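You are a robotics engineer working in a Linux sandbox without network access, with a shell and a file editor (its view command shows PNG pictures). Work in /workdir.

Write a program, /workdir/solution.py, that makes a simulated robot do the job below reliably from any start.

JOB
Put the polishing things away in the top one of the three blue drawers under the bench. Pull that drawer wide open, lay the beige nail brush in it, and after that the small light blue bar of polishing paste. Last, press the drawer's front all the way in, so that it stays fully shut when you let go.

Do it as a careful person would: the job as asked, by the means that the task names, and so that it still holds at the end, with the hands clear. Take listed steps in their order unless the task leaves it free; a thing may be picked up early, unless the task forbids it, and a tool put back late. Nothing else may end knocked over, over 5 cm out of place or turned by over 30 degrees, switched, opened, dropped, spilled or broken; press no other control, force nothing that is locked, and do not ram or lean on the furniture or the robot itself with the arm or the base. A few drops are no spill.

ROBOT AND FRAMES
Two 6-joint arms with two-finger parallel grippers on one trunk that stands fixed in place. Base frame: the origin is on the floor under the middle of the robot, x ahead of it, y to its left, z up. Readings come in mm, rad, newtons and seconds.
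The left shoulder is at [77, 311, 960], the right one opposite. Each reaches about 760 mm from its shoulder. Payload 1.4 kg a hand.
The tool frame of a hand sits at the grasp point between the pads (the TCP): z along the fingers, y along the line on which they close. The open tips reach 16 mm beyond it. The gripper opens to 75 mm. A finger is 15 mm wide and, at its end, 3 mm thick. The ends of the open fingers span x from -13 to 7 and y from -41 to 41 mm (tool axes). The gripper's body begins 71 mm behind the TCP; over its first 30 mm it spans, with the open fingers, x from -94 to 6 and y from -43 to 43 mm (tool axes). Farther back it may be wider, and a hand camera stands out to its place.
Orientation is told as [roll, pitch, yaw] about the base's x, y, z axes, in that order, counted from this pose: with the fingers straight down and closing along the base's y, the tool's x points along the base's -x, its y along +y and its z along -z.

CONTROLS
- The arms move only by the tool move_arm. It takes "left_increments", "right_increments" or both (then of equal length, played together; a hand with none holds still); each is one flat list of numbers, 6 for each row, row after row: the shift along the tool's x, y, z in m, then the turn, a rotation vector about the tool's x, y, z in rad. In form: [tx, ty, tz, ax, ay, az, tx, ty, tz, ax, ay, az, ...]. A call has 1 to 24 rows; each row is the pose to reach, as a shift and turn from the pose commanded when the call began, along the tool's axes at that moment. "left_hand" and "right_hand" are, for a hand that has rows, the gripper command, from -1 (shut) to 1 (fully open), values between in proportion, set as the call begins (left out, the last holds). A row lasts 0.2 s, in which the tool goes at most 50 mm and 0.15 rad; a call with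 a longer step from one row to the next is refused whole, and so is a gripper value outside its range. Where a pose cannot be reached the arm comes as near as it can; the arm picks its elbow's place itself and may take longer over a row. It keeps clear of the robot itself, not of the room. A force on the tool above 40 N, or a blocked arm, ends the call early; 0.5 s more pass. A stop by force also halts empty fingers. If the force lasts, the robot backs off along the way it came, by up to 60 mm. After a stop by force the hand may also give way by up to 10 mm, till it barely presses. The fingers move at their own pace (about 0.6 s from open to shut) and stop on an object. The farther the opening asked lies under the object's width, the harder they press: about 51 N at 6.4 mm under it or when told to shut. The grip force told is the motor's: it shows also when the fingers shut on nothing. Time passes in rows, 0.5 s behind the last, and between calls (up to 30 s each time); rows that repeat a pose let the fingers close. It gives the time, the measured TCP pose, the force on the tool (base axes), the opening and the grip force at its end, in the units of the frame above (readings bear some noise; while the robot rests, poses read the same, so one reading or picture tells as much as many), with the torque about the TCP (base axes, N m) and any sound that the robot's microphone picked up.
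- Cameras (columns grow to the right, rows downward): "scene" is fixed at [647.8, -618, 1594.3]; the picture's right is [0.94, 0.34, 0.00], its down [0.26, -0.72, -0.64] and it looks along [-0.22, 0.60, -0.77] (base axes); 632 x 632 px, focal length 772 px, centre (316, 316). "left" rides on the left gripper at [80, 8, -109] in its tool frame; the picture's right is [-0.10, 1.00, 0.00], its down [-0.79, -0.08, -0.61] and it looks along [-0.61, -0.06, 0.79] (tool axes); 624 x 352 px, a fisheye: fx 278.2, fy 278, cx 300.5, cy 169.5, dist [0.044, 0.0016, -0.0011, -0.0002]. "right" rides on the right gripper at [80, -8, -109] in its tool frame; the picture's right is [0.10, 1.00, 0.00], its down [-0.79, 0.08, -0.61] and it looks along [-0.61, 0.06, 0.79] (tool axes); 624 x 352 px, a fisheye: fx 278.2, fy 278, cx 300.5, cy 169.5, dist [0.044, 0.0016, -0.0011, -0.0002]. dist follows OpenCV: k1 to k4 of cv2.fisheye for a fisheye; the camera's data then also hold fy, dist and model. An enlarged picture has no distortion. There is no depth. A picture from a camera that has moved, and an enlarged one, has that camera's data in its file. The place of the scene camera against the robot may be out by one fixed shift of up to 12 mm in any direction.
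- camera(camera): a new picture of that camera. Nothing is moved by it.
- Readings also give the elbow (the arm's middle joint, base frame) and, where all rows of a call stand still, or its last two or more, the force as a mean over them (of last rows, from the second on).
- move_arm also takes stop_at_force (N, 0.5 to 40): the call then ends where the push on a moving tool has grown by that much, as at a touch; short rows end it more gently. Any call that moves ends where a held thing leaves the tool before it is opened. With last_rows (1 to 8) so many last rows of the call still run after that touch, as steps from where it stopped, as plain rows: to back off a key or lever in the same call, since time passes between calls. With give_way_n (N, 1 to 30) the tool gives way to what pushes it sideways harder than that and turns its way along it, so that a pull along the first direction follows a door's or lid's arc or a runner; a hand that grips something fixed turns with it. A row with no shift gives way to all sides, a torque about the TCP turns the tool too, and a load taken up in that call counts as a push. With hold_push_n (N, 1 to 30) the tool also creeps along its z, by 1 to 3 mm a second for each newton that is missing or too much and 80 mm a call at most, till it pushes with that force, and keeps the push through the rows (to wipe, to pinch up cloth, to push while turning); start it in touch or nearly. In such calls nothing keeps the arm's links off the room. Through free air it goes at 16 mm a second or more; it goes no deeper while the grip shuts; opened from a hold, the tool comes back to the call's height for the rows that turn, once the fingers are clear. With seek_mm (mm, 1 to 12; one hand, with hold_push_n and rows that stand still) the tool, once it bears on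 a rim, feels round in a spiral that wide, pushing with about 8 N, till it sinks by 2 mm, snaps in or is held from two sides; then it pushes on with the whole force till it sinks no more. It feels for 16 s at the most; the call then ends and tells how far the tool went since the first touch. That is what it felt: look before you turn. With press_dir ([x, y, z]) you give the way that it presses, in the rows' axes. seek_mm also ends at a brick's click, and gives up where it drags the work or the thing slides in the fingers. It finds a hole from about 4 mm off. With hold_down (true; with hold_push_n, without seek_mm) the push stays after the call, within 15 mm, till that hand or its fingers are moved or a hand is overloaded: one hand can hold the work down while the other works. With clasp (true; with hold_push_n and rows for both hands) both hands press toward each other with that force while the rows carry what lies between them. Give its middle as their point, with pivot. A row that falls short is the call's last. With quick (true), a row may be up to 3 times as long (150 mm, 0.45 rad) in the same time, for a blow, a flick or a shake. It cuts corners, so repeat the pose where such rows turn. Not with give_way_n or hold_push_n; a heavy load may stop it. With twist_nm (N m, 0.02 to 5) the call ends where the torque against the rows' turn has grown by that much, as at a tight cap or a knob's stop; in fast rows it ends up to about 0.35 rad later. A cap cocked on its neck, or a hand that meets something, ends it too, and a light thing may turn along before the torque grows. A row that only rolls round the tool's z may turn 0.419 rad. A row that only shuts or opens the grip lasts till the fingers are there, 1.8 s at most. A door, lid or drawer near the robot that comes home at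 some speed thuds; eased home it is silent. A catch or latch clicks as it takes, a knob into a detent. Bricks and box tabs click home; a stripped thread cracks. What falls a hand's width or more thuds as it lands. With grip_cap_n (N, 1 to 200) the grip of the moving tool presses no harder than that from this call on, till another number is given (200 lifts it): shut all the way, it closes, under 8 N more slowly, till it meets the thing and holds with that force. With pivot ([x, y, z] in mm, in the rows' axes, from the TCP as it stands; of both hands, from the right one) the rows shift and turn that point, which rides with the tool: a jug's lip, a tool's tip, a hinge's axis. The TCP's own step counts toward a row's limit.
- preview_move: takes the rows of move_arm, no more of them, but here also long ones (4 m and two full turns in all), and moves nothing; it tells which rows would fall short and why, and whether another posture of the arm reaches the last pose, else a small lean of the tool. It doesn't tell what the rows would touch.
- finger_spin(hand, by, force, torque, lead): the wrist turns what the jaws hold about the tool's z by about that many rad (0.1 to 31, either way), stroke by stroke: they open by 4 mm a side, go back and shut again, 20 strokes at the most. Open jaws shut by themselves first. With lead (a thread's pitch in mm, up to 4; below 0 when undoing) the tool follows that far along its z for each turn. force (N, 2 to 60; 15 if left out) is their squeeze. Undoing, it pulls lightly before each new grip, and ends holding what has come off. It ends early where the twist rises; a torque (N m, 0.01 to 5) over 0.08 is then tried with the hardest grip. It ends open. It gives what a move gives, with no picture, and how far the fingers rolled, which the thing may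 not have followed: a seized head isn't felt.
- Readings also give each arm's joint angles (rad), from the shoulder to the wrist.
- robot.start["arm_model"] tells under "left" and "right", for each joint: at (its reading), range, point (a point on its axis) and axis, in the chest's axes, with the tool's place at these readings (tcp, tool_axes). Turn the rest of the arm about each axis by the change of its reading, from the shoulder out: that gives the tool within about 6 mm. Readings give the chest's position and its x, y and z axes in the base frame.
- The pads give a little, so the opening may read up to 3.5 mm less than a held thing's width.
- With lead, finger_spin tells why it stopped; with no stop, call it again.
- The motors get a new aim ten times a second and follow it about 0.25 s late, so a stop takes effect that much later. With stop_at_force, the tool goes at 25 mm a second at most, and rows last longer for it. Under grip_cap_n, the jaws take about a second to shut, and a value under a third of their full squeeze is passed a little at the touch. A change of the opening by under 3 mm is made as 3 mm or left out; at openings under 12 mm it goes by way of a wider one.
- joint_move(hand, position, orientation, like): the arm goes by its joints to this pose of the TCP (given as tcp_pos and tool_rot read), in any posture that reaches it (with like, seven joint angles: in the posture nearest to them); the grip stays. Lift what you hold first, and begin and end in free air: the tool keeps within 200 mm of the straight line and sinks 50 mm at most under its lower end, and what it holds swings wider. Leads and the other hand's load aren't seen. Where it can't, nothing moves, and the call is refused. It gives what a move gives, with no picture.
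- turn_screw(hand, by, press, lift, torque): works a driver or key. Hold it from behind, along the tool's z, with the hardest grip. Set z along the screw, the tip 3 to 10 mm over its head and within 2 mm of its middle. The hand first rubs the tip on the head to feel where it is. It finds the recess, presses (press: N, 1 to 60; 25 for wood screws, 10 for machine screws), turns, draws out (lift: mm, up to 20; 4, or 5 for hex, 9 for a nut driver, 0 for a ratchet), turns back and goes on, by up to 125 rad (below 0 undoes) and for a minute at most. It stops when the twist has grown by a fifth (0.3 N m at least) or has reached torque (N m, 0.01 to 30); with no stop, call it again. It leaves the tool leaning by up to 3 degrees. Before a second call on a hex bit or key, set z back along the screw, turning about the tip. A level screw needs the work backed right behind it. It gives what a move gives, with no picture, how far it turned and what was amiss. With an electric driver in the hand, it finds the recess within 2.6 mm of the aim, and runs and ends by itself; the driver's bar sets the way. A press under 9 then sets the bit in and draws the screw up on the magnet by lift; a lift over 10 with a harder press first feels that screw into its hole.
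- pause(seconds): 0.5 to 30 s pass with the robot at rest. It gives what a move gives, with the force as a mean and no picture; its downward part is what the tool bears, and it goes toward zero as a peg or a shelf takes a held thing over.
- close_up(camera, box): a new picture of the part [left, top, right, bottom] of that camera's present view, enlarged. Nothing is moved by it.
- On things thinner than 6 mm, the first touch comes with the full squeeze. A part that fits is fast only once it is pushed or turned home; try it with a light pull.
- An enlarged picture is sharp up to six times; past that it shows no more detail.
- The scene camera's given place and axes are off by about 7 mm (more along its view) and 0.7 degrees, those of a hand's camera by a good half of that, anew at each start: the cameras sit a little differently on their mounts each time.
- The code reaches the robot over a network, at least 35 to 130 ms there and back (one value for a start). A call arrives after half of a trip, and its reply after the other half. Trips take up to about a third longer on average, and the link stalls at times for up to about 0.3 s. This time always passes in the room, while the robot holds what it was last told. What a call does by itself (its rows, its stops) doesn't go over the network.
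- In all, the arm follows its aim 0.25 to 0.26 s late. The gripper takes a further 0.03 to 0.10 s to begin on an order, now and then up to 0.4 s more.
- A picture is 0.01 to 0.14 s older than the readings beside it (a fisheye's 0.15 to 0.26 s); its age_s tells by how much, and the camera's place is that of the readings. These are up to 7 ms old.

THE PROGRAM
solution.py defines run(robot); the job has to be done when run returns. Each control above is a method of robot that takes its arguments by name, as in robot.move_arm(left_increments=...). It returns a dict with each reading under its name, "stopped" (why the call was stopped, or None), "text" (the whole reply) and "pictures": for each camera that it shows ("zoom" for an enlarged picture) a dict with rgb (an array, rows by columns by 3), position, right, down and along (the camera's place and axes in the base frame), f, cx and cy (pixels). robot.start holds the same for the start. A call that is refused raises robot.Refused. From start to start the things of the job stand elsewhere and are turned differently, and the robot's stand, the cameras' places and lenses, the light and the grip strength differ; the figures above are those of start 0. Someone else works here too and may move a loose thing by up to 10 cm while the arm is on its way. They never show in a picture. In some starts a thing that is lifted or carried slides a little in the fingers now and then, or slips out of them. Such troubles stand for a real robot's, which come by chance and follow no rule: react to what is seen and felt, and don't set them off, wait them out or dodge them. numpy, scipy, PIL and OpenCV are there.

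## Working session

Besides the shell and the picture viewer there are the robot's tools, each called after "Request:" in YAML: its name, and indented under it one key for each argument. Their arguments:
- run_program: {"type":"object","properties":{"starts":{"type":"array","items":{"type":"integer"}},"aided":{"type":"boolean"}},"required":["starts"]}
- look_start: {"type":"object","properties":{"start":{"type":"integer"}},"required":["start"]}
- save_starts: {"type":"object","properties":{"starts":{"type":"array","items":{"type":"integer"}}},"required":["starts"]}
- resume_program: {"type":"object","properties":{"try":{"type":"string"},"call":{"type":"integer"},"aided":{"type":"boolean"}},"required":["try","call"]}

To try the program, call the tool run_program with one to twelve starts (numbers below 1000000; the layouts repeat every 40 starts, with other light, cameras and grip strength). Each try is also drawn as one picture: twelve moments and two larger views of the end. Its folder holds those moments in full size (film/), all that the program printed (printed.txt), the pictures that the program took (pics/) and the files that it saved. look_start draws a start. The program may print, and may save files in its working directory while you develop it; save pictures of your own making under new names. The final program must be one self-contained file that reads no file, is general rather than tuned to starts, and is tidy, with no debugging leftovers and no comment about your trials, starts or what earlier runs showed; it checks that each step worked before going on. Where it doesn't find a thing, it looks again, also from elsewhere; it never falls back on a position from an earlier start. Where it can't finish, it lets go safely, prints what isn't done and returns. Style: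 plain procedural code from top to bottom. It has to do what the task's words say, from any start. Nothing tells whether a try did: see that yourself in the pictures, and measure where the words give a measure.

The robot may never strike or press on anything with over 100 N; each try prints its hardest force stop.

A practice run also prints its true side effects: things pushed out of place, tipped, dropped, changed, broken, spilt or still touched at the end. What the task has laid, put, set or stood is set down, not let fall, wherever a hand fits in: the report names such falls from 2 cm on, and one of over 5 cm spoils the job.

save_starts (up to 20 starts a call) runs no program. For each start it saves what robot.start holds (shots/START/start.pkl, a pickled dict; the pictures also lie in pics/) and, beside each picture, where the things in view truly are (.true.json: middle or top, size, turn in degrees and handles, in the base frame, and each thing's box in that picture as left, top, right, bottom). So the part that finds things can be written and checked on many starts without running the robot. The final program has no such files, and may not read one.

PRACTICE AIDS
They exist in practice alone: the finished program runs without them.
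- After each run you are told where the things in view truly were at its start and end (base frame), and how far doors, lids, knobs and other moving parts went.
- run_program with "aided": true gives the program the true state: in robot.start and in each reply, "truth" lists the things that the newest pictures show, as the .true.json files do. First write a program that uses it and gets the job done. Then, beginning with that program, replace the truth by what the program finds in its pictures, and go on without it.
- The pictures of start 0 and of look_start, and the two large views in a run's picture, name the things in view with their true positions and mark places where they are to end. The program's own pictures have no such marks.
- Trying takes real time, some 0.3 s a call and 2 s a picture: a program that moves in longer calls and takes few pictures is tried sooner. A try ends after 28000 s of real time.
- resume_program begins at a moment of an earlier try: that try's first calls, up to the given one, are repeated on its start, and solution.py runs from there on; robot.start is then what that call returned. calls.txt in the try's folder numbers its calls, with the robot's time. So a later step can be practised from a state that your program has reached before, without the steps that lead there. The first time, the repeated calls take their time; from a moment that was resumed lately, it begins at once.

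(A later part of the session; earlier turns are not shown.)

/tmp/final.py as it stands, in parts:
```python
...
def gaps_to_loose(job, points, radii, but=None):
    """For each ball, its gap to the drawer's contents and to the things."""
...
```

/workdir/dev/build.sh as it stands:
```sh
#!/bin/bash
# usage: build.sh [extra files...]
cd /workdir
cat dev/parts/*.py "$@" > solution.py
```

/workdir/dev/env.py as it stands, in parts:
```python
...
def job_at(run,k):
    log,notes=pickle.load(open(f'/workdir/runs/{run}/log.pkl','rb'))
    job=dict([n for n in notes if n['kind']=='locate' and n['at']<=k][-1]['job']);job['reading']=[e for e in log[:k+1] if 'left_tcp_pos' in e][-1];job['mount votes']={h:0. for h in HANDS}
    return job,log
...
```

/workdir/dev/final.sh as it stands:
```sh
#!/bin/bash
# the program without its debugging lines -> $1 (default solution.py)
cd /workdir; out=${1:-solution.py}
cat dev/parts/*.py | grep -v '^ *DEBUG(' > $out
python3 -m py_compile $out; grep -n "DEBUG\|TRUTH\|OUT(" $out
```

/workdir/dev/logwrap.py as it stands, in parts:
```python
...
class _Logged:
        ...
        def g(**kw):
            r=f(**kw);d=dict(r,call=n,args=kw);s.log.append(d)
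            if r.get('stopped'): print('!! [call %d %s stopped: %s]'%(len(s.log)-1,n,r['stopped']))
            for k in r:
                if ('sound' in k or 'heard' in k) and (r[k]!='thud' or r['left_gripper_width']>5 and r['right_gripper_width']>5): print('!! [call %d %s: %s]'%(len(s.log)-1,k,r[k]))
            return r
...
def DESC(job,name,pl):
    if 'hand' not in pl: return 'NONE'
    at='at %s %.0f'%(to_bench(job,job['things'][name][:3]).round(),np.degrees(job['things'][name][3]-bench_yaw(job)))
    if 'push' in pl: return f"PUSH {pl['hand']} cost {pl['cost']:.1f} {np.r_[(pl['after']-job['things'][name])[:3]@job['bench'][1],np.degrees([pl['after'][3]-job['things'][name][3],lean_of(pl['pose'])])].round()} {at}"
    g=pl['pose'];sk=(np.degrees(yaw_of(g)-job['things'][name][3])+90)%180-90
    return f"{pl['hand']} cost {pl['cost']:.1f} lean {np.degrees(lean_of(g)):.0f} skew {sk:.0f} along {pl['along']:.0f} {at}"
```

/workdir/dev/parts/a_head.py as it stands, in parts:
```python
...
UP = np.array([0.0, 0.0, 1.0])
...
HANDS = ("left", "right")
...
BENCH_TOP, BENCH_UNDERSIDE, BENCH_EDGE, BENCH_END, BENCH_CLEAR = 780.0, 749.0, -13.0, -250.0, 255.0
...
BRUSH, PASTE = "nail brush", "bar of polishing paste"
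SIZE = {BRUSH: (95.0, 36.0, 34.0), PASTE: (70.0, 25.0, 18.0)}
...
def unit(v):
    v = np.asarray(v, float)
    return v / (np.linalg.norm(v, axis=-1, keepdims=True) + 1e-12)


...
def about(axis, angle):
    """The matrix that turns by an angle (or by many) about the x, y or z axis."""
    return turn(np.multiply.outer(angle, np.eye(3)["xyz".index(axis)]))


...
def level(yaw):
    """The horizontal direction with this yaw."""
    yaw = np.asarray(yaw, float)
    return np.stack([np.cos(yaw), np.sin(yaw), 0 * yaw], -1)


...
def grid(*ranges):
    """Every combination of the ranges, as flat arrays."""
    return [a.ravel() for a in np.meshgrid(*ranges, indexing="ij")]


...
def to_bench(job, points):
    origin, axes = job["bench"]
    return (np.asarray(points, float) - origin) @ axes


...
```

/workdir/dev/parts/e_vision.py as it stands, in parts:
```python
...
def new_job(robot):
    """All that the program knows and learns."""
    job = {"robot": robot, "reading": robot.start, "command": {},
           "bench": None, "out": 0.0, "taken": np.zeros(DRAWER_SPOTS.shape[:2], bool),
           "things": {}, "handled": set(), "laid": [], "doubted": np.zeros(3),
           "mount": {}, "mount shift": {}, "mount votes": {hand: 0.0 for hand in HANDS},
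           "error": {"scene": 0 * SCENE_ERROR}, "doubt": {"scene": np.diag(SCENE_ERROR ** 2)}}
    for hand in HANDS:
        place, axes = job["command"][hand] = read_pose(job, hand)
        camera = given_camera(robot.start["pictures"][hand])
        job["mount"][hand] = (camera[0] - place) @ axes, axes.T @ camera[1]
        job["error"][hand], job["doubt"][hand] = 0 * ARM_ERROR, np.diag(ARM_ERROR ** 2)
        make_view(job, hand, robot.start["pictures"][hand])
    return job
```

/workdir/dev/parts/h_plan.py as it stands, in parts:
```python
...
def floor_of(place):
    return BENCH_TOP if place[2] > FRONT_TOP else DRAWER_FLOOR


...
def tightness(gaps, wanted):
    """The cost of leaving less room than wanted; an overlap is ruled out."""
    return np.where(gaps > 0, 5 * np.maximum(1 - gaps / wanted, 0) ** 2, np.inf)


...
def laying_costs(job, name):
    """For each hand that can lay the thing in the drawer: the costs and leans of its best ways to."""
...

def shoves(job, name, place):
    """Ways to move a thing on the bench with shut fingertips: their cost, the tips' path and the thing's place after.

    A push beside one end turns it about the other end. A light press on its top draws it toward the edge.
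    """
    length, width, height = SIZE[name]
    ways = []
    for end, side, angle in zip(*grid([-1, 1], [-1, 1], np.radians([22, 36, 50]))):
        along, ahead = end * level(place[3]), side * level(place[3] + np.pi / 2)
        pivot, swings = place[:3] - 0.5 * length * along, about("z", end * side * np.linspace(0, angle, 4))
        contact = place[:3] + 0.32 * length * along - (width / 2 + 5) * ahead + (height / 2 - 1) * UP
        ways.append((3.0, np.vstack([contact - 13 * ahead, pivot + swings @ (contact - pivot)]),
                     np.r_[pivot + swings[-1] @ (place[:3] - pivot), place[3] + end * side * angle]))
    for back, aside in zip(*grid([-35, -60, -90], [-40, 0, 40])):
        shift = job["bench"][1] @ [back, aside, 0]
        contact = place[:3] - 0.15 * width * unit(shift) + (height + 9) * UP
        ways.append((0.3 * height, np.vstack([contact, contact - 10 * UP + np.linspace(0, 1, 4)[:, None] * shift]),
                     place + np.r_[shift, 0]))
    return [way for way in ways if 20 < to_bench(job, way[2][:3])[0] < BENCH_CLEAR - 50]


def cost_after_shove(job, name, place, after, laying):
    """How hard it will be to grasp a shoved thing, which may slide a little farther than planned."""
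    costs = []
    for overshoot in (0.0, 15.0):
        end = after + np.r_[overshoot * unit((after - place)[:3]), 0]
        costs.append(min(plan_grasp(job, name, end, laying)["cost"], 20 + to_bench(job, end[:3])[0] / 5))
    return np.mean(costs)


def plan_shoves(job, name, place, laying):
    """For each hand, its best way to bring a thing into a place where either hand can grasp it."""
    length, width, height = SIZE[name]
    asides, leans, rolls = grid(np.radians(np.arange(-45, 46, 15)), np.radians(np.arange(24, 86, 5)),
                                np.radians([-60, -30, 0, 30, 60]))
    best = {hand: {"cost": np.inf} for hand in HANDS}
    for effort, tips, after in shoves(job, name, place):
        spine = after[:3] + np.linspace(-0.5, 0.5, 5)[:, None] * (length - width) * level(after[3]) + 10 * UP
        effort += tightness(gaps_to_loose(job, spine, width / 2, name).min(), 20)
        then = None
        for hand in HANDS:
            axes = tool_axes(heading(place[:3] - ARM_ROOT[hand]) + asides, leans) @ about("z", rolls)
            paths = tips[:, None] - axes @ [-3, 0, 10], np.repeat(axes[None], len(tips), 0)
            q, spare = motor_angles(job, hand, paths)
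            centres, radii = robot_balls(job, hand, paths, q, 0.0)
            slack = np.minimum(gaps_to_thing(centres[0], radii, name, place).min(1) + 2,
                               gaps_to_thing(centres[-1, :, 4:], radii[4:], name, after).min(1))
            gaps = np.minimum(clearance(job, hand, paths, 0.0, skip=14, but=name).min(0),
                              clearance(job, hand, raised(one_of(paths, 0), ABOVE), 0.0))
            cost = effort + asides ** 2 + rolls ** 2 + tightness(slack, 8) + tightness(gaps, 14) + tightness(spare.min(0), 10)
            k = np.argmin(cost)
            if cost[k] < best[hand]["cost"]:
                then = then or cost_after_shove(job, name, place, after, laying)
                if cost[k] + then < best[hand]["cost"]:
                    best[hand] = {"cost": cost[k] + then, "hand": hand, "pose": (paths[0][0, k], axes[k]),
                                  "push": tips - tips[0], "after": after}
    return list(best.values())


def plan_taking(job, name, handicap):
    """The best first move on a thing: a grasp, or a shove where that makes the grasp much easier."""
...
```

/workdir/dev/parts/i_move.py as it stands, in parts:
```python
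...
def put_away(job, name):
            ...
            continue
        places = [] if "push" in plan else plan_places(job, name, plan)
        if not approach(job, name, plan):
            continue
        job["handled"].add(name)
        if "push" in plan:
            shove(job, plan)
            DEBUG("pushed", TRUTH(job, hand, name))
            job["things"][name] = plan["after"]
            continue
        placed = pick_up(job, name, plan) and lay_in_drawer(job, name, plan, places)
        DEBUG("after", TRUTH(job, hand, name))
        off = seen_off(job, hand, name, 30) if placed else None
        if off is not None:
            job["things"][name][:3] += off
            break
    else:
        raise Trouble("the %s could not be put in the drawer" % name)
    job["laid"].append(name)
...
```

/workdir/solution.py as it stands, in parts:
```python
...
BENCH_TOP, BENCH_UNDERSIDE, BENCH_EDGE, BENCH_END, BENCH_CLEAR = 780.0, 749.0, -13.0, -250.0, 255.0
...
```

View /workdir/pics/m1.png

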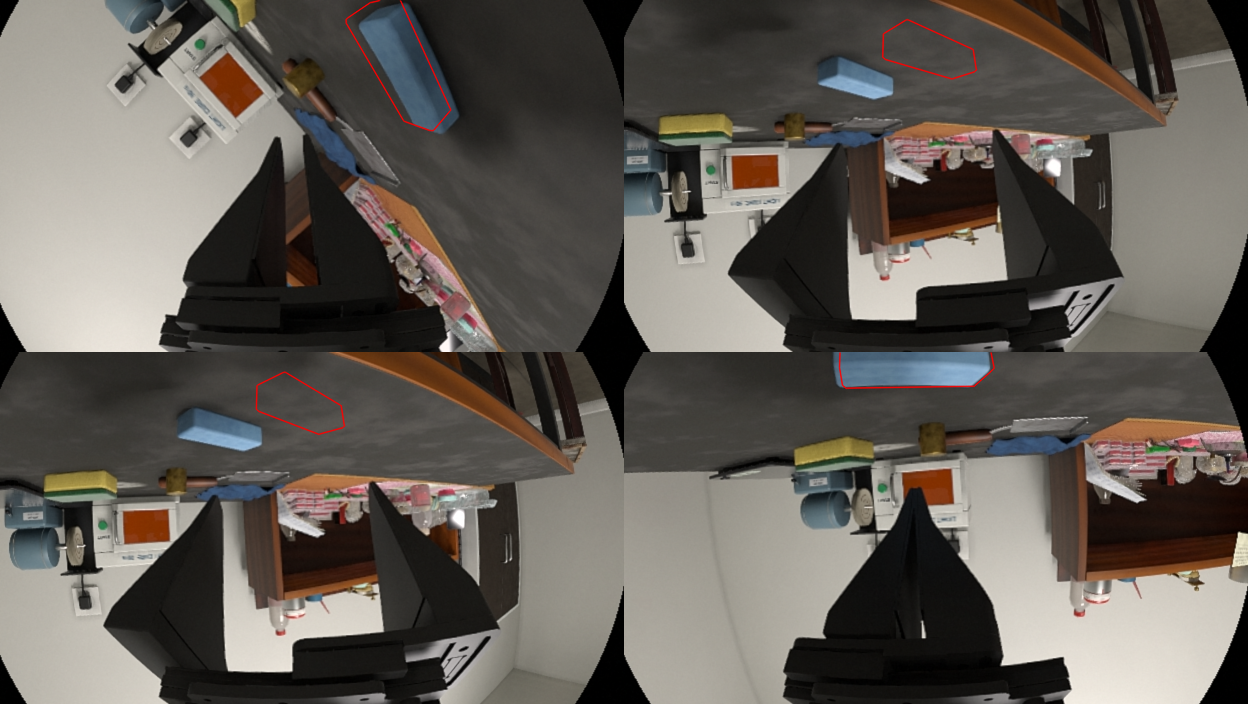

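```bash
cd /workdir; grep -l "PUSH.* 0\.  *[0-9]*\.\] at" runs/*/debug.txt | while read f; do echo "== $f"; grep -E "plan |lag|down" $f | grep -A3 -E "PUSH.*\[ *-(35|60|90)\. " | cut -c1-110 | head -9; done 2>/dev/null | tail -90
```

```text
== runs/014_start87/debug.txt
 66 plan PUSH left cost 12.1 [-90.  40.   0.   0.  64.] at [118. 170. 780.] 81 
 72 down [ 0.6 -0.2 -1.5] [-13.7, 4.1, 3.1]
 73 lag [-8.   5.9 -5.7] [6.8, -2.9, -1.6]
 78 plan left cost 1.2 lean 48 skew 8 along 0 at [ 32. 202. 782.] 125 
== runs/015_start127/debug.txt
 65 plan PUSH left cost 12.1 [-90. -40.   0.   0.  64.] at [119. 170. 782.] 78 
 71 down [-0.2  0.1 -0.9] [-11.3, 3.7, 3.7]
 72 lag [-11.1   0.   -7.8] [8.8, -2.8, -2.7]
 79 plan PUSH right cost 5.7 [22.  2.  0. 36. 79.] at [ 36. 148. 783.] 77 
== runs/018_start120/debug.txt
 72 plan PUSH left cost 21.7 [-90. -40.   0.   0.  79.] at [145. -60. 780.] 13 true [133.6 -61.5 797. ] rel [1
 76 plan NONE true [133.6 -61.5 797. ] rel [ 59.8  -6.4 -67.4] yaw-tool 75 tilt 0 z [780.0, 814.0]
 78 plan NONE true [133.6 -61.5 797. ] rel [ 70.3  16.8 -53.1] yaw-tool 77 tilt 0 z [780.0, 814.0]
 80 plan NONE true [133.6 -61.5 797. ] rel [ 85.6  15.  -80.4] yaw-tool 77 tilt 0 z [780.0, 814.0]
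== runs/022_start167/debug.txt
 78 plan PUSH left cost 11.6 [-90.  40.   0.   0.  64.] at [118. 172. 783.] 80 
 84 down [-0.4  0.4 -1.4] [-11.1, 0.9, 2.9]
 85 lag [-1.6  0.1 10.2] [5.4, -1.3, -2.5]
 92 plan PUSH left cost 8.4 [-60.  40.   0.   0.  59.] at [100. 187. 782.] 66 
104 down [ 3.4 -1.2  1.9] [9.2, -1.0, -0.1]
105 lag [-0.5  5.3  6.2] [6.7, -2.2, -1.3]
111 plan PUSH left cost 8.4 [-60.  40.   0.   0.  59.] at [100. 184. 782.] 66 
117 down [0.7 1.2 1.2] [-7.7, 0.4, 2.2]
118 lag [-3.4  1.   7. ] [7.7, -3.1, -1.6]
== runs/022_start174/debug.txt
 44 plan PUSH left cost 18.2 [-90.  40.   0.   0.  54.] at [155.  35. 777.] 62 
 50 plan PUSH left cost 23.5 [-90.  40.   0.   0.  59.] at [114. -31. 778.] 63 
 60 down [ 0.6 -0.3  0.8] [-15.6, 5.5, 2.8]
 61 lag [-9.8  7.5 -9.2] [6.7, -1.4, 0.8]
 70 plan right cost 0.7 lean 64 skew -8 along 0 at [ 40.  32. 780.] 28 
== runs/022_start247/debug.txt
 75 plan PUSH left cost 11.7 [-90.  40.   0.   0.  64.] at [118. 176. 781.] 81 
 82 down [ 0.3 -0.3 -1.4] [-13.9, 3.8, 4.4]
 83 lag [-8.1  7.9 -6.7] [5.0, -1.9, -1.2]
 90 plan left cost 1.4 lean 52 skew 16 along 0 at [ 47. 197. 783.] 120 
```

```bash
cd /workdir; python3 - <<'E'
import re
p='dev/parts/h_plan.py';s=open(p).read()
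a=s.index('def shoves(');b=s.index('def cost_after_shove')
s=s[:a]+'''def shoves(job, name, place):
    """Ways to move a thing on the bench with shut fingertips: kind, cost, the tips' path and the thing's place after.

    A push beside one end turns it about the other end. A light press over its far edge or on its top draws it nearer.
    """
    length, width, height = SIZE[name]
    ways = []
    for end, side, angle in zip(*grid([-1, 1], [-1, 1], np.radians([22, 36, 50]))):
        along, ahead = end * level(place[3]), side * level(place[3] + np.pi / 2)
        pivot, swings = place[:3] - 0.5 * length * along, about("z", end * side * np.linspace(0, angle, 4))
        contact = place[:3] + 0.32 * length * along - (width / 2 + 5) * ahead + (height / 2 - 1) * UP
        ways.append(("turn", 3.0, np.vstack([contact - 13 * ahead, pivot + swings @ (contact - pivot)]),
                     np.r_[pivot + swings[-1] @ (place[:3] - pivot), place[3] + end * side * angle]))
    for back, aside in zip(*grid([-35, -60, -90], [-40, 0, 40])):
        shift = job["bench"][1] @ [back, aside, 0]
        to_edge = 0.5 / np.abs(unit(shift) @ about("z", place[3]) / SIZE[name]).max()
        for kind, effort, behind in (("hook", 0.3 * height - 1.5, to_edge + 7), ("press", 0.3 * height, 0.2 * width)):
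            contact = place[:3] - behind * unit(shift) + (height + 9) * UP
            tips = np.vstack([contact, contact - 10 * UP + np.linspace(0, 1, 4)[:, None] * shift])
            ways.append((kind, effort, tips, place + np.r_[shift, 0]))
    return [way for way in ways if 20 < to_bench(job, way[3][:3])[0] < BENCH_CLEAR - 50]


'''+s[b:]
s=s.replace('''    """For each hand, its best way to bring a thing into a place where either hand can grasp it."""
''','''    """For each hand, its best way to bring a thing into a place where either hand can grasp it.

    A kind of shove costs more each time that it is made, so that another gets its turn where it doesn't help.
    """
''')
s=s.replace('''    for effort, tips, after in shoves(job, name, place):
''','''    for kind, effort, tips, after in shoves(job, name, place):
''')
s=s.replace('''        effort += tightness(gaps_to_loose(job, spine, width / 2, name).min(), 20)
''','''        effort += tightness(gaps_to_loose(job, spine, width / 2, name).min(), 20) + 3 * job["shoved"].count((name, kind))
''')
s=s.replace('''"push": tips - tips[0], "after": after}''','''"push": tips - tips[0], "kind": kind, "after": after}''')
open(p,'w').write(s)
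p='dev/parts/i_move.py';s=open(p).read()
s=s.replace('''            job["things"][name] = plan["after"]
''','''            job["things"][name] = plan["after"]
            job["shoved"].append((name, plan["kind"]))
''')
open(p,'w').write(s)
p='dev/parts/e_vision.py';s=open(p).read()
s=s.replace('''"handled": set(), "laid": [],''','''"handled": set(), "shoved": [], "laid": [],''')
open(p,'w').write(s)
p='dev/logwrap.py';s=open(p).read()
s=s.replace('''f"PUSH {pl['hand']} cost''','''f"PUSH {pl['kind']} {pl['hand']} cost''')
open(p,'w').write(s)
E
cat > dev/t35.py <<'E'
exec(open('/workdir/dev/env.py').read())
exec([l for l in open('/workdir/dev/logwrap.py').read().split('def DESC')][1].join(['def DESC','']))
run=sys.argv[1];name={'b':BRUSH,'p':PASTE}[sys.argv[2]]
for k in map(int,sys.argv[3:]):
    job,log=job_at(run,k+3);job['shoved']=[]
    for i in range(5):
        t=time.time();pl=plan_taking(job,name,dict.fromkeys(HANDS,0.));print(k,DESC(job,name,pl),'%.1fs'%(time.time()-t))
        if 'push' not in pl: break
        job['shoved'].append((name,pl['kind']))
E
python3 dev/t35.py 022_start167 p 78 111; python3 dev/t35.py 022_start174 b 44 50
```

```text
78 PUSH press left cost 11.6 [-90.  40.   0.   0.  64.] at [118. 172. 783.] 80 3.0s
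78 PUSH press left cost 14.6 [-90.  40.   0.   0.  64.] at [118. 172. 783.] 80 3.0s
78 PUSH press left cost 17.6 [-90.  40.   0.   0.  64.] at [118. 172. 783.] 80 3.0s
78 PUSH press left cost 20.6 [-90.  40.   0.   0.  64.] at [118. 172. 783.] 80 3.1s
78 PUSH press left cost 23.6 [-90.  40.   0.   0.  64.] at [118. 172. 783.] 80 3.0s
111 PUSH hook left cost 7.8 [-35.  40.   0.   0.  64.] at [100. 184. 782.] 66 2.8s
111 PUSH press left cost 8.4 [-60.  40.   0.   0.  59.] at [100. 184. 782.] 66 2.7s
111 PUSH hook left cost 10.8 [-35.  40.   0.   0.  64.] at [100. 184. 782.] 66 2.7s
111 PUSH turn left cost 11.0 [ 16. -14.   0. -36.  59.] at [100. 184. 782.] 66 2.5s
111 PUSH press left cost 11.4 [-60.  40.   0.   0.  59.] at [100. 184. 782.] 66 2.6s
44 PUSH hook left cost 17.1 [-90.  40.   0.   0.  59.] at [155.  35. 777.] 62 4.7s
44 PUSH press left cost 18.2 [-90.  40.   0.   0.  54.] at [155.  35. 777.] 62 4.7s
44 left cost 18.6 lean 52 skew 24 along -38 at [155.  35. 777.] 62 4.6s
50 PUSH press left cost 23.8 [-90.  40.   0.   0.  59.] at [114. -31. 778.] 63 3.1s
50 PUSH press left cost 26.8 [-90.  40.   0.   0.  59.] at [114. -31. 778.] 63 3.1s
50 PUSH press left cost 29.8 [-90.  40.   0.   0.  59.] at [114. -31. 778.] 63 3.1s
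50 PUSH press left cost 32.8 [-90.  40.   0.   0.  59.] at [114. -31. 778.] 63 3.0s
50 PUSH press left cost 35.8 [-90.  40.   0.   0.  59.] at [114. -31. 778.] 63 2.9s
```

```bash
cd /workdir; python3 - <<'E'
p='dev/parts/h_plan.py';s=open(p).read()
s=s.replace('''            tips = np.vstack([contact, contact - 10 * UP + np.linspace(0, 1, 4)[:, None] * shift])
''','''            sink = 10 + 3 * min(job["shoved"].count((name, kind)), 2)
            tips = np.vstack([contact, contact - sink * UP + np.linspace(0, 1, 4)[:, None] * shift])
''')
open(p,'w').write(s)
E
cat > dev/forcehook.py <<'E'

_plan_taking=plan_taking;_shoves=shoves
def plan_taking(job,name,handicap):
    global shoves
    place=job['things'][name]
    if floor_of(place)==BENCH_TOP and not any(n==name for n,_ in job['shoved']):
        shoves=lambda *a:[w for w in _shoves(*a) if w[0]=='hook']
        plans=[p for p in plan_shoves(job,name,place,laying_costs(job,name)) if p['cost']<40];shoves=_shoves
        if plans: return min(plans,key=lambda p:p['cost']+handicap[p['hand']])
    return _plan_taking(job,name,handicap)
E
dev/build.sh dev/forcehook.py dev/logwrap.py; python3 -m py_compile solution.py
```

```text
(no output)
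```

Request:
run_program:
  starts: [167,174,166,162,163,164,165,168]
  aided: true

```text
start 167: the program ran to its end; ended at 289 s after 146 calls; force stops 0; side effects: none; picture: runs/023_start167/film.png
truly, at the start (base frame, mm): top drawer middle [826.0, -15.0, 612.0], slid to 0.0 (shut 0.0, open 320.0); nail brush middle [697.0, 198.0, 797.0], turned -118.0 degrees; polishing paste bar middle [765.0, 156.0, 789.0], turned 81.0 degrees
truly, at the end (base frame, mm): top drawer middle [826.0, -15.0, 612.0], slid to -0.0 (shut 0.0, open 320.0); nail brush middle [773.0, -67.0, 596.0], turned 75.0 degrees; polishing paste bar middle [851.0, -81.0, 588.0], turned 135.0 degrees
truly, parts that move: top drawer slides from 0 (shut) to 320 (open) mm: 0 at the start, 0 to 311.9 on the way, -0 at the end; middle drawer slides from 0 (shut) to 320 (open) mm: 0 at the start, 0 to 0 on the way, 0 at the end; kitchen scale tare button slides from 0 (shut) to 2 (open) mm: -0 at the start, -0 to -0 on the way, -0 at the end; curing box door turns from 0 (shut) to 115 (open) degrees: 0 at the start, 0 to 0 on the way, 0 at the end; start button slides from 0 (shut) to 3 (open) mm: -0 at the start, -0 to -0 on the way, -0 at the end
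The nail brush and the polishing paste are in the top drawer, and it is shut. calls 147

start 174: the program ran to its end; ended at 317 s after 174 calls; force stops 0; side effects: none; picture: runs/023_start174/film.png
truly, at the start (base frame, mm): top drawer middle [771.0, 114.0, 612.0], slid to 0.0 (shut 0.0, open 320.0); nail brush middle [721.0, 145.0, 797.0], turned 108.0 degrees; polishing paste bar middle [495.0, 224.0, 789.0], turned -46.0 degrees; torch head middle [361.0, 746.0, 917.0], turned -65.0 degrees; alcohol torch middle [361.0, 746.0, 844.0], turned -65.0 degrees; wax stick middle [520.0, 723.0, 785.0], turned -72.0 degrees; wax spatula middle [498.0, 753.0, 790.0], turned -85.0 degrees; wax stick middle [533.0, 731.0, 786.0], turned -75.0 degrees; lower wax rim middle [363.0, 841.0, 805.0], turned 7.0 degrees; lower jaw cast middle [362.0, 846.0, 792.0], turned 7.0 degrees; spirit lamp middle [451.0, 826.0, 802.0], turned -45.0 degrees
truly, at the end (base frame, mm): top drawer middle [771.0, 114.0, 612.0], slid to -0.0 (shut 0.0, open 320.0); nail brush middle [869.0, 114.0, 596.0], turned 15.0 degrees; polishing paste bar middle [787.0, 42.0, 588.0], turned 135.0 degrees; torch head middle [361.0, 746.0, 917.0], turned -65.0 degrees; alcohol torch middle [361.0, 746.0, 844.0], turned -65.0 degrees; lower wax rim middle [363.0, 841.0, 805.0], turned 7.0 degrees
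truly, parts that move: top drawer slides from 0 (shut) to 320 (open) mm: 0 at the start, 0 to 320 on the way, -0 at the end; middle drawer slides from 0 (shut) to 320 (open) mm: 0 at the start, 0 to 0 on the way, 0 at the end; tooth box lid turns from 0 (shut) to 170 (open) degrees: -0 at the start, -0 to -0 on the way, -0 at the end; tooth box lid turns from 0 (shut) to 170 (open) degrees: -0 at the start, -0 to -0 on the way, -0 at the end; tooth box lid turns from 0 (shut) to 170 (open) degrees: -0 at the start, -0 to -0 on the way, -0 at the end; tooth box lid turns from 0 (shut) to 170 (open) degrees: -0 at the start, -0 to -0 on the way, -0 at the end; curing box door turns from 0 (shut) to 115 (open) degrees: 0 at the start, 0 to 0 on the way, 0 at the end; start button slides from 0 (shut) to 3 (open) mm: -0 at the start, -0 to -0 on the way, -0 at the end
The nail brush and the polishing paste are in the top drawer, and it is shut. calls 175

start 166: the program ran to its end; ended at 309 s after 163 calls; force stops 0; side effects: none; picture: runs/023_start166/film.png
truly, at the start (base frame, mm): top drawer middle [771.0, 114.0, 612.0], slid to 0.0 (shut 0.0, open 320.0); nail brush middle [622.0, 218.0, 797.0], turned 2.0 degrees; polishing paste bar middle [665.0, 133.0, 789.0], turned -149.0 degrees; torch head middle [361.0, 746.0, 917.0], turned -65.0 degrees; alcohol torch middle [361.0, 746.0, 844.0], turned -65.0 degrees; wax stick middle [520.0, 723.0, 785.0], turned -72.0 degrees; wax spatula middle [498.0, 753.0, 790.0], turned -85.0 degrees; wax stick middle [534.0, 731.0, 786.0], turned -75.0 degrees; lower wax rim middle [363.0, 841.0, 805.0], turned 7.0 degrees; lower jaw cast middle [363.0, 846.0, 792.0], turned 7.0 degrees
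truly, at the end (base frame, mm): top drawer middle [771.0, 114.0, 612.0], slid to -0.0 (shut 0.0, open 320.0); polishing paste bar middle [784.0, 45.0, 588.0], turned 120.0 degrees; torch head middle [361.0, 746.0, 917.0], turned -65.0 degrees; alcohol torch middle [361.0, 746.0, 844.0], turned -65.0 degrees; lower wax rim middle [363.0, 841.0, 805.0], turned 7.0 degrees
truly, parts that move: top drawer slides from 0 (shut) to 320 (open) mm: 0 at the start, 0 to 319.3 on the way, -0 at the end; middle drawer slides from 0 (shut) to 320 (open) mm: 0 at the start, 0 to 0 on the way, 0 at the end; tooth box lid turns from 0 (shut) to 170 (open) degrees: -0 at the start, -0 to -0 on the way, -0 at the end; tooth box lid turns from 0 (shut) to 170 (open) degrees: -0 at the start, -0 to -0 on the way, -0 at the end; tooth box lid turns from 0 (shut) to 170 (open) degrees: -0 at the start, -0 to -0 on the way, -0 at the end; curing box door turns from 0 (shut) to 115 (open) degrees: 0 at the start, 0 to 0 on the way, 0 at the end; tooth box lid turns from 0 (shut) to 170 (open) degrees: -0 at the start, -0 to -0 on the way, -0 at the end; tooth box lid turns from 0 (shut) to 170 (open) degrees: -0 at the start, -0 to -0 on the way, -0 at the end
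The nail brush and the polishing paste are in the top drawer, and it is shut. calls 164

start 162: the program ran to its end; ended at 291 s after 160 calls; force stops 0; side effects: none; picture: runs/023_start162/film.png
truly, at the start (base frame, mm): top drawer middle [826.0, -65.0, 612.0], slid to 0.0 (shut 0.0, open 320.0); nail brush middle [685.0, 54.0, 797.0], turned 83.0 degrees; polishing paste bar middle [665.0, 157.0, 789.0], turned -94.0 degrees
truly, at the end (base frame, mm): top drawer middle [826.0, -65.0, 612.0], slid to -0.0 (shut 0.0, open 320.0); nail brush middle [919.0, -137.0, 596.0], turned -1.0 degrees; drawer top top [860.0, -65.0, 579.0], turned -90.0 degrees; polishing paste bar middle [795.0, -118.0, 588.0], turned -75.0 degrees
truly, parts that move: top drawer slides from 0 (shut) to 320 (open) mm: 0 at the start, 0 to 314.9 on the way, -0 at the end; middle drawer slides from 0 (shut) to 320 (open) mm: 0 at the start, 0 to 0 on the way, 0 at the end; kitchen scale tare button slides from 0 (shut) to 2 (open) mm: -0 at the start, -0 to -0 on the way, -0 at the end; curing box door turns from 0 (shut) to 115 (open) degrees: 0 at the start, 0 to 0 on the way, 0 at the end; start button slides from 0 (shut) to 3 (open) mm: -0 at the start, -0 to -0 on the way, -0 at the end
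The nail brush and the polishing paste are in the top drawer, and it is shut. calls 161

start 163: the program ran to its end; ended at 314 s after 154 calls; force stops 0; side effects: none; picture: runs/023_start163/film.png
truly, at the start (base frame, mm): top drawer middle [771.0, 114.0, 612.0], slid to 0.0 (shut 0.0, open 320.0); nail brush middle [583.0, 86.0, 797.0], turned -91.0 degrees; polishing paste bar middle [478.0, 296.0, 789.0], turned 67.0 degrees; torch head middle [361.0, 746.0, 917.0], turned -65.0 degrees; alcohol torch middle [361.0, 746.0, 844.0], turned -65.0 degrees; wax stick middle [520.0, 723.0, 785.0], turned -72.0 degrees; wax spatula middle [498.0, 753.0, 790.0], turned -85.0 degrees; lower wax rim middle [363.0, 841.0, 805.0], turned 7.0 degrees; wax stick middle [534.0, 731.0, 786.0], turned -75.0 degrees; lower jaw cast middle [363.0, 846.0, 792.0], turned 7.0 degrees; spirit lamp middle [451.0, 825.0, 802.0], turned -45.0 degrees
truly, at the end (base frame, mm): top drawer middle [771.0, 114.0, 612.0], slid to -0.0 (shut 0.0, open 320.0); nail brush middle [781.0, 42.0, 596.0], turned 135.0 degrees; polishing paste bar middle [783.0, 262.0, 588.0], turned 45.0 degrees; torch head middle [361.0, 746.0, 917.0], turned -65.0 degrees; alcohol torch middle [361.0, 746.0, 844.0], turned -65.0 degrees
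truly, parts that move: top drawer slides from 0 (shut) to 320 (open) mm: 0 at the start, 0 to 319 on the way, -0 at the end; middle drawer slides from 0 (shut) to 320 (open) mm: 0 at the start, 0 to 0 on the way, 0 at the end; tooth box lid turns from 0 (shut) to 170 (open) degrees: -0 at the start, -0 to -0 on the way, -0 at the end; curing box door turns from 0 (shut) to 115 (open) degrees: 0 at the start, 0 to 0 on the way, 0 at the end; start button slides from 0 (shut) to 3 (open) mm: -0 at the start, -0 to -0 on the way, -0 at the end; tooth box lid turns from 0 (shut) to 170 (open) degrees: -0 at the start, -0 to -0 on the way, -0 at the end; tooth box lid turns from 0 (shut) to 170 (open) degrees: -0 at the start, -0 to -0 on the way, -0 at the end; tooth box lid turns from 0 (shut) to 170 (open) degrees: -0 at the start, -0 to -0 on the way, -0 at the end
The nail brush and the polishing paste are in the top drawer, and it is shut. calls 155

start 164: the program ran to its end; ended at 278 s after 143 calls; force stops 0; side effects: none; picture: runs/023_start164/film.png
truly, at the start (base frame, mm): top drawer middle [771.0, 114.0, 612.0], slid to 0.0 (shut 0.0, open 320.0); nail brush middle [634.0, 41.0, 797.0], turned 8.0 degrees; polishing paste bar middle [567.0, 211.0, 789.0], turned 83.0 degrees; torch head middle [361.0, 746.0, 917.0], turned -65.0 degrees; alcohol torch middle [361.0, 746.0, 844.0], turned -65.0 degrees; wax stick middle [520.0, 723.0, 785.0], turned -72.0 degrees; wax spatula middle [498.0, 753.0, 790.0], turned -85.0 degrees; wax stick middle [533.0, 731.0, 786.0], turned -75.0 degrees; lower wax rim middle [363.0, 841.0, 805.0], turned 7.0 degrees; lower jaw cast middle [362.0, 846.0, 792.0], turned 7.0 degrees
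truly, at the end (base frame, mm): top drawer middle [771.0, 114.0, 612.0], slid to -0.0 (shut 0.0, open 320.0); polishing paste bar middle [800.0, 58.0, 588.0], turned -30.0 degrees; torch head middle [361.0, 746.0, 917.0], turned -65.0 degrees; alcohol torch middle [361.0, 746.0, 844.0], turned -65.0 degrees; lower wax rim middle [363.0, 841.0, 805.0], turned 7.0 degrees; wax spatula middle [498.0, 753.0, 790.0], turned -85.0 degrees; wax stick middle [520.0, 723.0, 785.0], turned -72.0 degrees
truly, parts that move: top drawer slides from 0 (shut) to 320 (open) mm: 0 at the start, 0 to 319.4 on the way, -0 at the end; middle drawer slides from 0 (shut) to 320 (open) mm: 0 at the start, 0 to 0 on the way, 0 at the end; tooth box lid turns from 0 (shut) to 170 (open) degrees: -0 at the start, -0 to -0 on the way, -0 at the end; tooth box lid turns from 0 (shut) to 170 (open) degrees: -0 at the start, -0 to -0 on the way, -0 at the end; tooth box lid turns from 0 (shut) to 170 (open) degrees: -0 at the start, -0 to -0 on the way, -0 at the end; curing box door turns from 0 (shut) to 115 (open) degrees: 0 at the start, 0 to 0 on the way, 0 at the end; kitchen scale tare button slides from 0 (shut) to 2 (open) mm: -0 at the start, -0 to -0 on the way, -0 at the end; start button slides from 0 (shut) to 3 (open) mm: -0 at the start, -0 to -0 on the way, -0 at the end
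The nail brush and the polishing paste are in the top drawer, and it is shut. calls 144

start 165: the program ran to its end; ended at 253 s after 143 calls; force stops 0; side effects: none; picture: runs/023_start165/film.png
truly, at the start (base frame, mm): top drawer middle [876.0, -65.0, 612.0], slid to 0.0 (shut 0.0, open 320.0); nail brush middle [745.0, -26.0, 797.0], turned -117.0 degrees; polishing paste bar middle [780.0, 137.0, 789.0], turned -18.0 degrees
truly, at the end (base frame, mm): top drawer middle [876.0, -65.0, 612.0], slid to -0.0 (shut 0.0, open 320.0); nail brush middle [974.0, -141.0, 596.0], turned 180.0 degrees; drawer top top [910.0, -65.0, 579.0], turned -90.0 degrees; polishing paste bar middle [841.0, -91.0, 588.0], turned -76.0 degrees
truly, parts that move: top drawer slides from 0 (shut) to 320 (open) mm: 0 at the start, 0 to 315.5 on the way, -0 at the end; middle drawer slides from 0 (shut) to 320 (open) mm: 0 at the start, 0 to 0 on the way, 0 at the end; kitchen scale tare button slides from 0 (shut) to 2 (open) mm: -0 at the start, -0 to -0 on the way, -0 at the end; curing box door turns from 0 (shut) to 115 (open) degrees: 0 at the start, 0 to 0 on the way, 0 at the end
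The nail brush and the polishing paste are in the top drawer, and it is shut. calls 144

start 168: the program ran to its end; ended at 273 s after 135 calls; force stops 0; side effects: none; picture: runs/023_start168/film.png
truly, at the start (base frame, mm): top drawer middle [771.0, 114.0, 612.0], slid to 0.0 (shut 0.0, open 320.0); nail brush middle [610.0, 57.0, 797.0], turned 39.0 degrees; polishing paste bar middle [530.0, 242.0, 789.0], turned -74.0 degrees; torch head middle [361.0, 746.0, 917.0], turned -65.0 degrees; alcohol torch middle [361.0, 746.0, 844.0], turned -65.0 degrees; wax stick middle [520.0, 723.0, 785.0], turned -72.0 degrees; wax spatula middle [498.0, 753.0, 790.0], turned -85.0 degrees; wax stick middle [534.0, 731.0, 786.0], turned -75.0 degrees; lower wax rim middle [363.0, 841.0, 805.0], turned 7.0 degrees; lower jaw cast middle [363.0, 846.0, 792.0], turned 7.0 degrees
truly, at the end (base frame, mm): top drawer middle [771.0, 114.0, 612.0], slid to -0.0 (shut 0.0, open 320.0); nail brush middle [878.0, 135.0, 596.0], turned 45.0 degrees; polishing paste bar middle [806.0, 58.0, 588.0], turned 150.0 degrees; alcohol torch middle [361.0, 746.0, 844.0], turned -65.0 degrees; wax spatula middle [498.0, 753.0, 790.0], turned -85.0 degrees; wax stick middle [520.0, 723.0, 785.0], turned -72.0 degrees
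truly, parts that move: top drawer slides from 0 (shut) to 320 (open) mm: 0 at the start, 0 to 320 on the way, -0 at the end; middle drawer slides from 0 (shut) to 320 (open) mm: 0 at the start, 0 to 0 on the way, 0 at the end; tooth box lid turns from 0 (shut) to 170 (open) degrees: -0 at the start, -0 to -0 on the way, -0 at the end; tooth box lid turns from 0 (shut) to 170 (open) degrees: -0 at the start, -0 to -0 on the way, -0 at the end; tooth box lid turns from 0 (shut) to 170 (open) degrees: -0 at the start, -0 to -0 on the way, -0 at the end; tooth box lid turns from 0 (shut) to 170 (open) degrees: -0 at the start, -0 to -0 on the way, -0 at the end; curing box door turns from 0 (shut) to 115 (open) degrees: 0 at the start, 0 to 0 on the way, 0 at the end; tooth box lid turns from 0 (shut) to 170 (open) degrees: -0 at the start, -0 to -0 on the way, -0 at the end
The nail brush and the polishing paste are in the top drawer, and it is shut. calls 136
```

```bash
cd /workdir; for s in 167 174 166 162 163 164 165 168; do echo "== $s"; grep -E "plan |lag|pushed|!!" runs/023_start$s/debug.txt | sed -E 's/rel \[[^]]*\] yaw-tool -?[0-9]+//; s/ z \[.*//' | cut -c1-150; done
```

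```text
== 167
 48 plan left cost 3.5 lean 64 skew -16 along 0 at [ 53. 221. 780.] 63 true [ 49. 213. 797.]  tilt 0
 77 plan PUSH press left cost 11.6 [-90.  40.   0.   0.  64.] at [118. 172. 781.] 80 true [117. 171. 789.]  tilt 0
 85 lag [0.6 3.7 9.9] [1.1, -1.2, -1.0]
 88 pushed true [ 77. 183. 789.]  tilt 0
 92 plan left cost 5.2 lean 52 skew 32 along -11 at [ 78. 187. 783.] 109 true [ 77. 183. 789.]  tilt 0
== 174
 44 plan PUSH hook left cost 16.8 [-90.  40.   0.   0.  54.] at [169.  47. 776.] 60 true [164.  58. 797.]  tilt 0
 58 lag [-10.5   6.2  -7.5] [7.3, -1.5, 0.4]
 61 pushed true [ 77.1  98.3 797. ]  tilt 0
 64 plan PUSH turn left cost 5.9 [ 24. -32.   0. -50.  39.] at [ 82.  90. 779.] 62 true [ 77.1  98.3 797. ]  tilt 0
 71 lag [ 0.3 -1.9  2.1] [-10.0, 2.4, 1.3]
 74 pushed true [111.   51.6 797. ]  tilt 0
 80 plan right cost 4.9 lean 76 skew -16 along -30 at [121.  52. 782.] 21 true [111.   51.6 797. ]  tilt 0
110 plan PUSH hook right cost 7.2 [-35.  -0.   0.   0.  59.] at [ 62. 275. 783.] 90 true [ 60.1 273.7 789. ]  tilt 0
117 lag [-11.6   1.1  -7.4] [4.6, 5.8, -0.4]
120 pushed true [ 19.1 269.4 789. ]  tilt 0
123 plan right cost 2.9 lean 60 skew -32 along 0 at [ 22. 272. 782.] 90 true [ 19.1 269.4 789. ]  tilt 0
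== 166
 42 plan PUSH hook left cost 9.2 [-90.  40.   0.   0.  34.] at [148. 180. 782.] -42 true [145.7 179.6 797. ]  tilt 0
 54 lag [-4.6 -0.2 -0.1] [6.0, -0.2, -0.9]
 57 pushed true [101.8 175.4 797. ]  tilt 0
 62 plan right cost 5.0 lean 64 skew 24 along -30 at [111. 170. 781.] -46 true [101.8 175.4 797. ]  tilt 0
 95 plan PUSH hook left cost 4.1 [-90.  40.   0.   0.  44.] at [119.  86. 781.] -13 true [116.   89.1 789. ]  tilt 0
103 lag [-10.8   5.6  -1.6] [7.3, -1.0, -0.4]
106 pushed true [ 29.  130.8 789. ]  tilt 0
112 plan right cost 0.0 lean 44 skew 0 along 0 at [ 29. 132. 782.] -18 true [ 29.  130.8 789. ]  tilt 0
== 162
 46 plan PUSH turn left cost 5.9 [38. 12.  0. 50. 84.] at [ 40. 115. 781.] 83 true [ 37. 119. 797.]  tilt 0
 52 plan PUSH turn left cost 4.7 [ 34. -21.   0. -50.  74.] at [ 49.  58. 780.] 84 true [ 45.  61. 797.]  tilt 0
 60 lag [-2.4  2.6 -5.6] [-10.9, 5.6, 2.7]
 63 pushed true [ 99.  36. 797.]  tilt 0
 69 plan right cost 3.3 lean 68 skew -16 along -23 at [103.  40. 785.] 38 true [ 99.  36. 797.]  tilt 0
103 plan left cost 2.1 lean 49 skew 24 along 0 at [ 16. 215. 778.] 86 true [ 17. 222. 789.]  tilt 0
== 163
 44 plan PUSH hook left cost 9.3 [-35.  40.   0.   0.  29.] at [ 80. 150. 777.] 45 true [ 77.1 160.5 797. ]  tilt 0
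 52 lag [-3.8 -1.5 12.1] [5.8, -1.5, -0.9]
 55 pushed true [ 35.4 203.6 797. ]  tilt 0
 60 plan right cost 1.0 lean 68 skew -8 along 0 at [ 37. 209. 781.] 57 true [ 35.4 203.6 797. ]  tilt 0
 87 plan PUSH hook left cost 6.1 [-60. -40.   0.   0.  44.] at [ 99. 331. 777.] 24 true [ 99.  336.6 789. ]  tilt 0
 97 lag [-9.2  1.1 -2.3] [3.8, 2.6, 0.5]
100 pushed true [ 39.6 297.  789. ]  tilt 0
105 plan right cost 2.0 lean 52 skew 0 along 0 at [ 42. 301. 783.] 24 true [ 39.6 297.  789. ]  tilt 0
== 164
 43 plan right cost 0.1 lean 52 skew 0 along 0 at [ 34.  45. 783.] -37 true [ 29.  46. 797.]  tilt 0
 74 plan PUSH hook left cost 4.1 [-60.  40.   0.   0.  39.] at [102. 208. 777.] 36 true [101.8 213.5 789. ]  tilt 0
 85 lag [-5.7  5.3 -5.2] [3.7, -0.1, 0.3]
 88 pushed true [ 42.4 250.3 789. ]  tilt 0
 93 plan right cost 0.6 lean 56 skew -8 along 0 at [ 45. 259. 783.] 54 true [ 42.4 250.3 789. ]  tilt 0
== 165
 45 plan right cost 5.1 lean 80 skew -16 along -30 at [ 51.  47. 783.] 64 true [ 47.  39. 797.]  tilt 0
 77 plan PUSH hook left cost 10.1 [-35. -40.   0.   0.  74.] at [ 81. 203. 780.] 162 true [ 82. 202. 789.]  tilt 0
 88 lag [-3.1 -6.4 -1.1] [15.8, -2.7, -5.3]
 91 pushed true [ 56. 162. 789.]  tilt 0
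 94 plan left cost 4.6 lean 68 skew 0 along -6 at [ 54. 162. 780.] -7 true [ 56. 162. 789.]  tilt 0
== 168
 43 plan right cost 0.0 lean 48 skew 0 along 0 at [ 26.  74. 780.] -6 true [ 23.3  74.2 797. ]  tilt 0
 69 plan PUSH hook left cost 4.7 [-60.  40.   0.   0.  24.] at [ 98. 255. 781.] 60 true [ 97.6 261.6 789. ]  tilt 0
 77 lag [-7.2  3.3  4.1] [5.8, -0.1, 0.3]
 80 pushed true [ 32.5 297.  789. ]  tilt 0
 85 plan right cost 1.9 lean 64 skew -24 along 0 at [ 40. 303. 783.] 75 true [ 32.5 297.  789. ]  tilt 0
```

```bash
cd /workdir; dev/final.sh /tmp/final.py; awk 'length>120{print FILENAME":"FNR": "length}' /tmp/final.py | wc -l; grep -n '.\{121,\}' dev/parts/*.py | grep -v DEBUG | cut -d/ -f3-; python3 - <<'E'
import ast,collections
src=open('/tmp/final.py').read();t=ast.parse(src)
loads=collections.Counter(n.id for n in ast.walk(t) if isinstance(n,ast.Name) and isinstance(n.ctx,ast.Load))
top=[n.name for n in t.body if isinstance(n,(ast.FunctionDef,ast.ClassDef))]+[x.id for n in t.body if isinstance(n,ast.Assign) for x in ast.walk(n) if isinstance(x,ast.Name) and isinstance(x.ctx,ast.Store)]+[a.asname or a.name for n in t.body if isinstance(n,(ast.Import,ast.ImportFrom)) for a in n.names]
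print('unused top',[n for n in top if not loads[n]])
for f in t.body:
    if isinstance(f,ast.FunctionDef):
        L={n.id for n in ast.walk(f) if isinstance(n,ast.Name) and isinstance(n.ctx,ast.Load)}
        S={n.id for n in ast.walk(f) if isinstance(n,ast.Name) and isinstance(n.ctx,ast.Store)}|{a.arg for g in ast.walk(f) if isinstance(g,ast.FunctionDef) for a in g.args.args}
        if S-L-{'_'}: print(f.name,S-L-{'_'})
print(len(src.splitlines()))
E
```

```text
25
a_head.py:31:ROBOT_BODY = [((-200, -440, 800), (165, 440, 860)), ((-80, -80, 0), (80, 80, 800)), ((-200, -120, 860), (60, 120, 1500))]
c_clear.py:88:    gaps = np.minimum(gaps.min(-1), gaps_to_boxes(to_bench(job, centres[..., skip:, :]), radii[skip:], furniture).min(-1))
d_motion.py:9:                                                 orientation=reading[hand + "_tool_rot"], like=reading[hand + "_joint angles"])
e_vision.py:240:    for share, kinds in ((1.6, every[:3]), (1.0, every[:3]), (0.6, every[:4]), (1.0, (STRIP, FRONT_LEVEL, BAR, BAR_END)),
e_vision.py:248:        x, covariance = solve(lambda v: ((pixels(v, places, moving) - pixel) * across).sum(1)[used], x, max(reach / 5, 0.8))
e_vision.py:258:    return camera, np.array([np.r_[place - camera[0], turn_between(camera[1], axes)] for place, axes in others]).T / 1e-5
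e_vision.py:262:    """Line a view up with the furniture. Gives the change in the errors that its camera depends on, and their new doubt.
f_things.py:33:    light, disc = cv2.GaussianBlur(view["light"], (0, 0), 0.8), cv2.getStructuringElement(cv2.MORPH_ELLIPSE, (size, size))
f_things.py:50:    coloured = cv2.morphologyEx((colour_fit(view, name) > 0.5).astype(np.uint8), cv2.MORPH_OPEN, np.ones((3, 3), np.uint8))
f_things.py:63:    glare = above(brightest, 0.93 * np.percentile(brightest, 99.8), 12) * above(view["blue"] * (-1 if name == BRUSH else 1), -0.06)
g_drawer.py:11:    farther, aside, leans = grid([0.85, 1.0, 1.2, 1.5, 1.9, 2.4], np.arange(-1.6, 1.61, 0.16), np.arange(0.0, 1.11, 0.1))
g_drawer.py:32:    """Find the bench in the pictures of all cameras. If they leave a doubt, turn the hands where they are and look again."""
g_drawer.py:52:        if located < 3 and aim_at(job, hand, from_bench(job, HANDLE_HEIGHTS[0] * UP), 290, bench_yaw(job) + aside, lean):
g_drawer.py:68:    axes = job["bench"][1] @ about("y", tilt) @ about("z", swivel) @ about("x", side * np.pi / 2) @ about("y", np.pi / 2)
g_drawer.py:79:    ways = np.array(grid(asides, [height], [depth], [-1, 1], np.radians([-30, -15, 0, 15, 30]), np.radians([20, 30, 40]),
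g_drawer.py:87:        gaps += [clearance(job, hand, backed_off((places[:, k], axes[:, k]), 70), opening, outs[k], skip=14) for k in (0, -1)]
g_drawer.py:132:        if there or np.linalg.norm(job["reading"][hand + "_wrist_force"]) > force or nudge(job, hand, 4 * direction, step=2):
h_plan.py:53:    """The ways to lay a thing on the free floor of the drawer, if it was taken so far along, so high and with this lean.
h_plan.py:95:    ends, skews, leans, rolls, alongs = grid([0, np.pi], np.radians(np.arange(-48, 49, 8)), np.radians(np.arange(0, 81, 4)),
h_plan.py:162:        effort += tightness(gaps_to_loose(job, spine, width / 2, name).min(), 20) + 3 * job["shoved"].count((name, kind))
h_plan.py:173:            cost = effort + asides ** 2 + rolls ** 2 + tightness(slack, 8) + tightness(gaps, 14) + tightness(spare.min(0), 10)
h_plan.py:205:    """Some places in the drawer for a thing, best first: the hand's first touch and last pose, and the thing's place."""
i_move.py:17:    return aim_at(job, hand, from_bench(job, [FRONT_BACK + 135 - job["out"], 0, DRAWER_FLOOR]), 330, bench_yaw(job), 0.1)
i_move.py:91:            if nudge(job, hand, pose[0] - true_pose(job, hand)[0], step=7) or job["reading"][hand + "_wrist_force"][2] > 13:
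i_move.py:255:    to_do = ["pull the top drawer wide open", "lay the nail brush in it", "lay the polishing paste in it", "press it shut"]
unused top ['run']
plan_shoves {'height'}
1650
```

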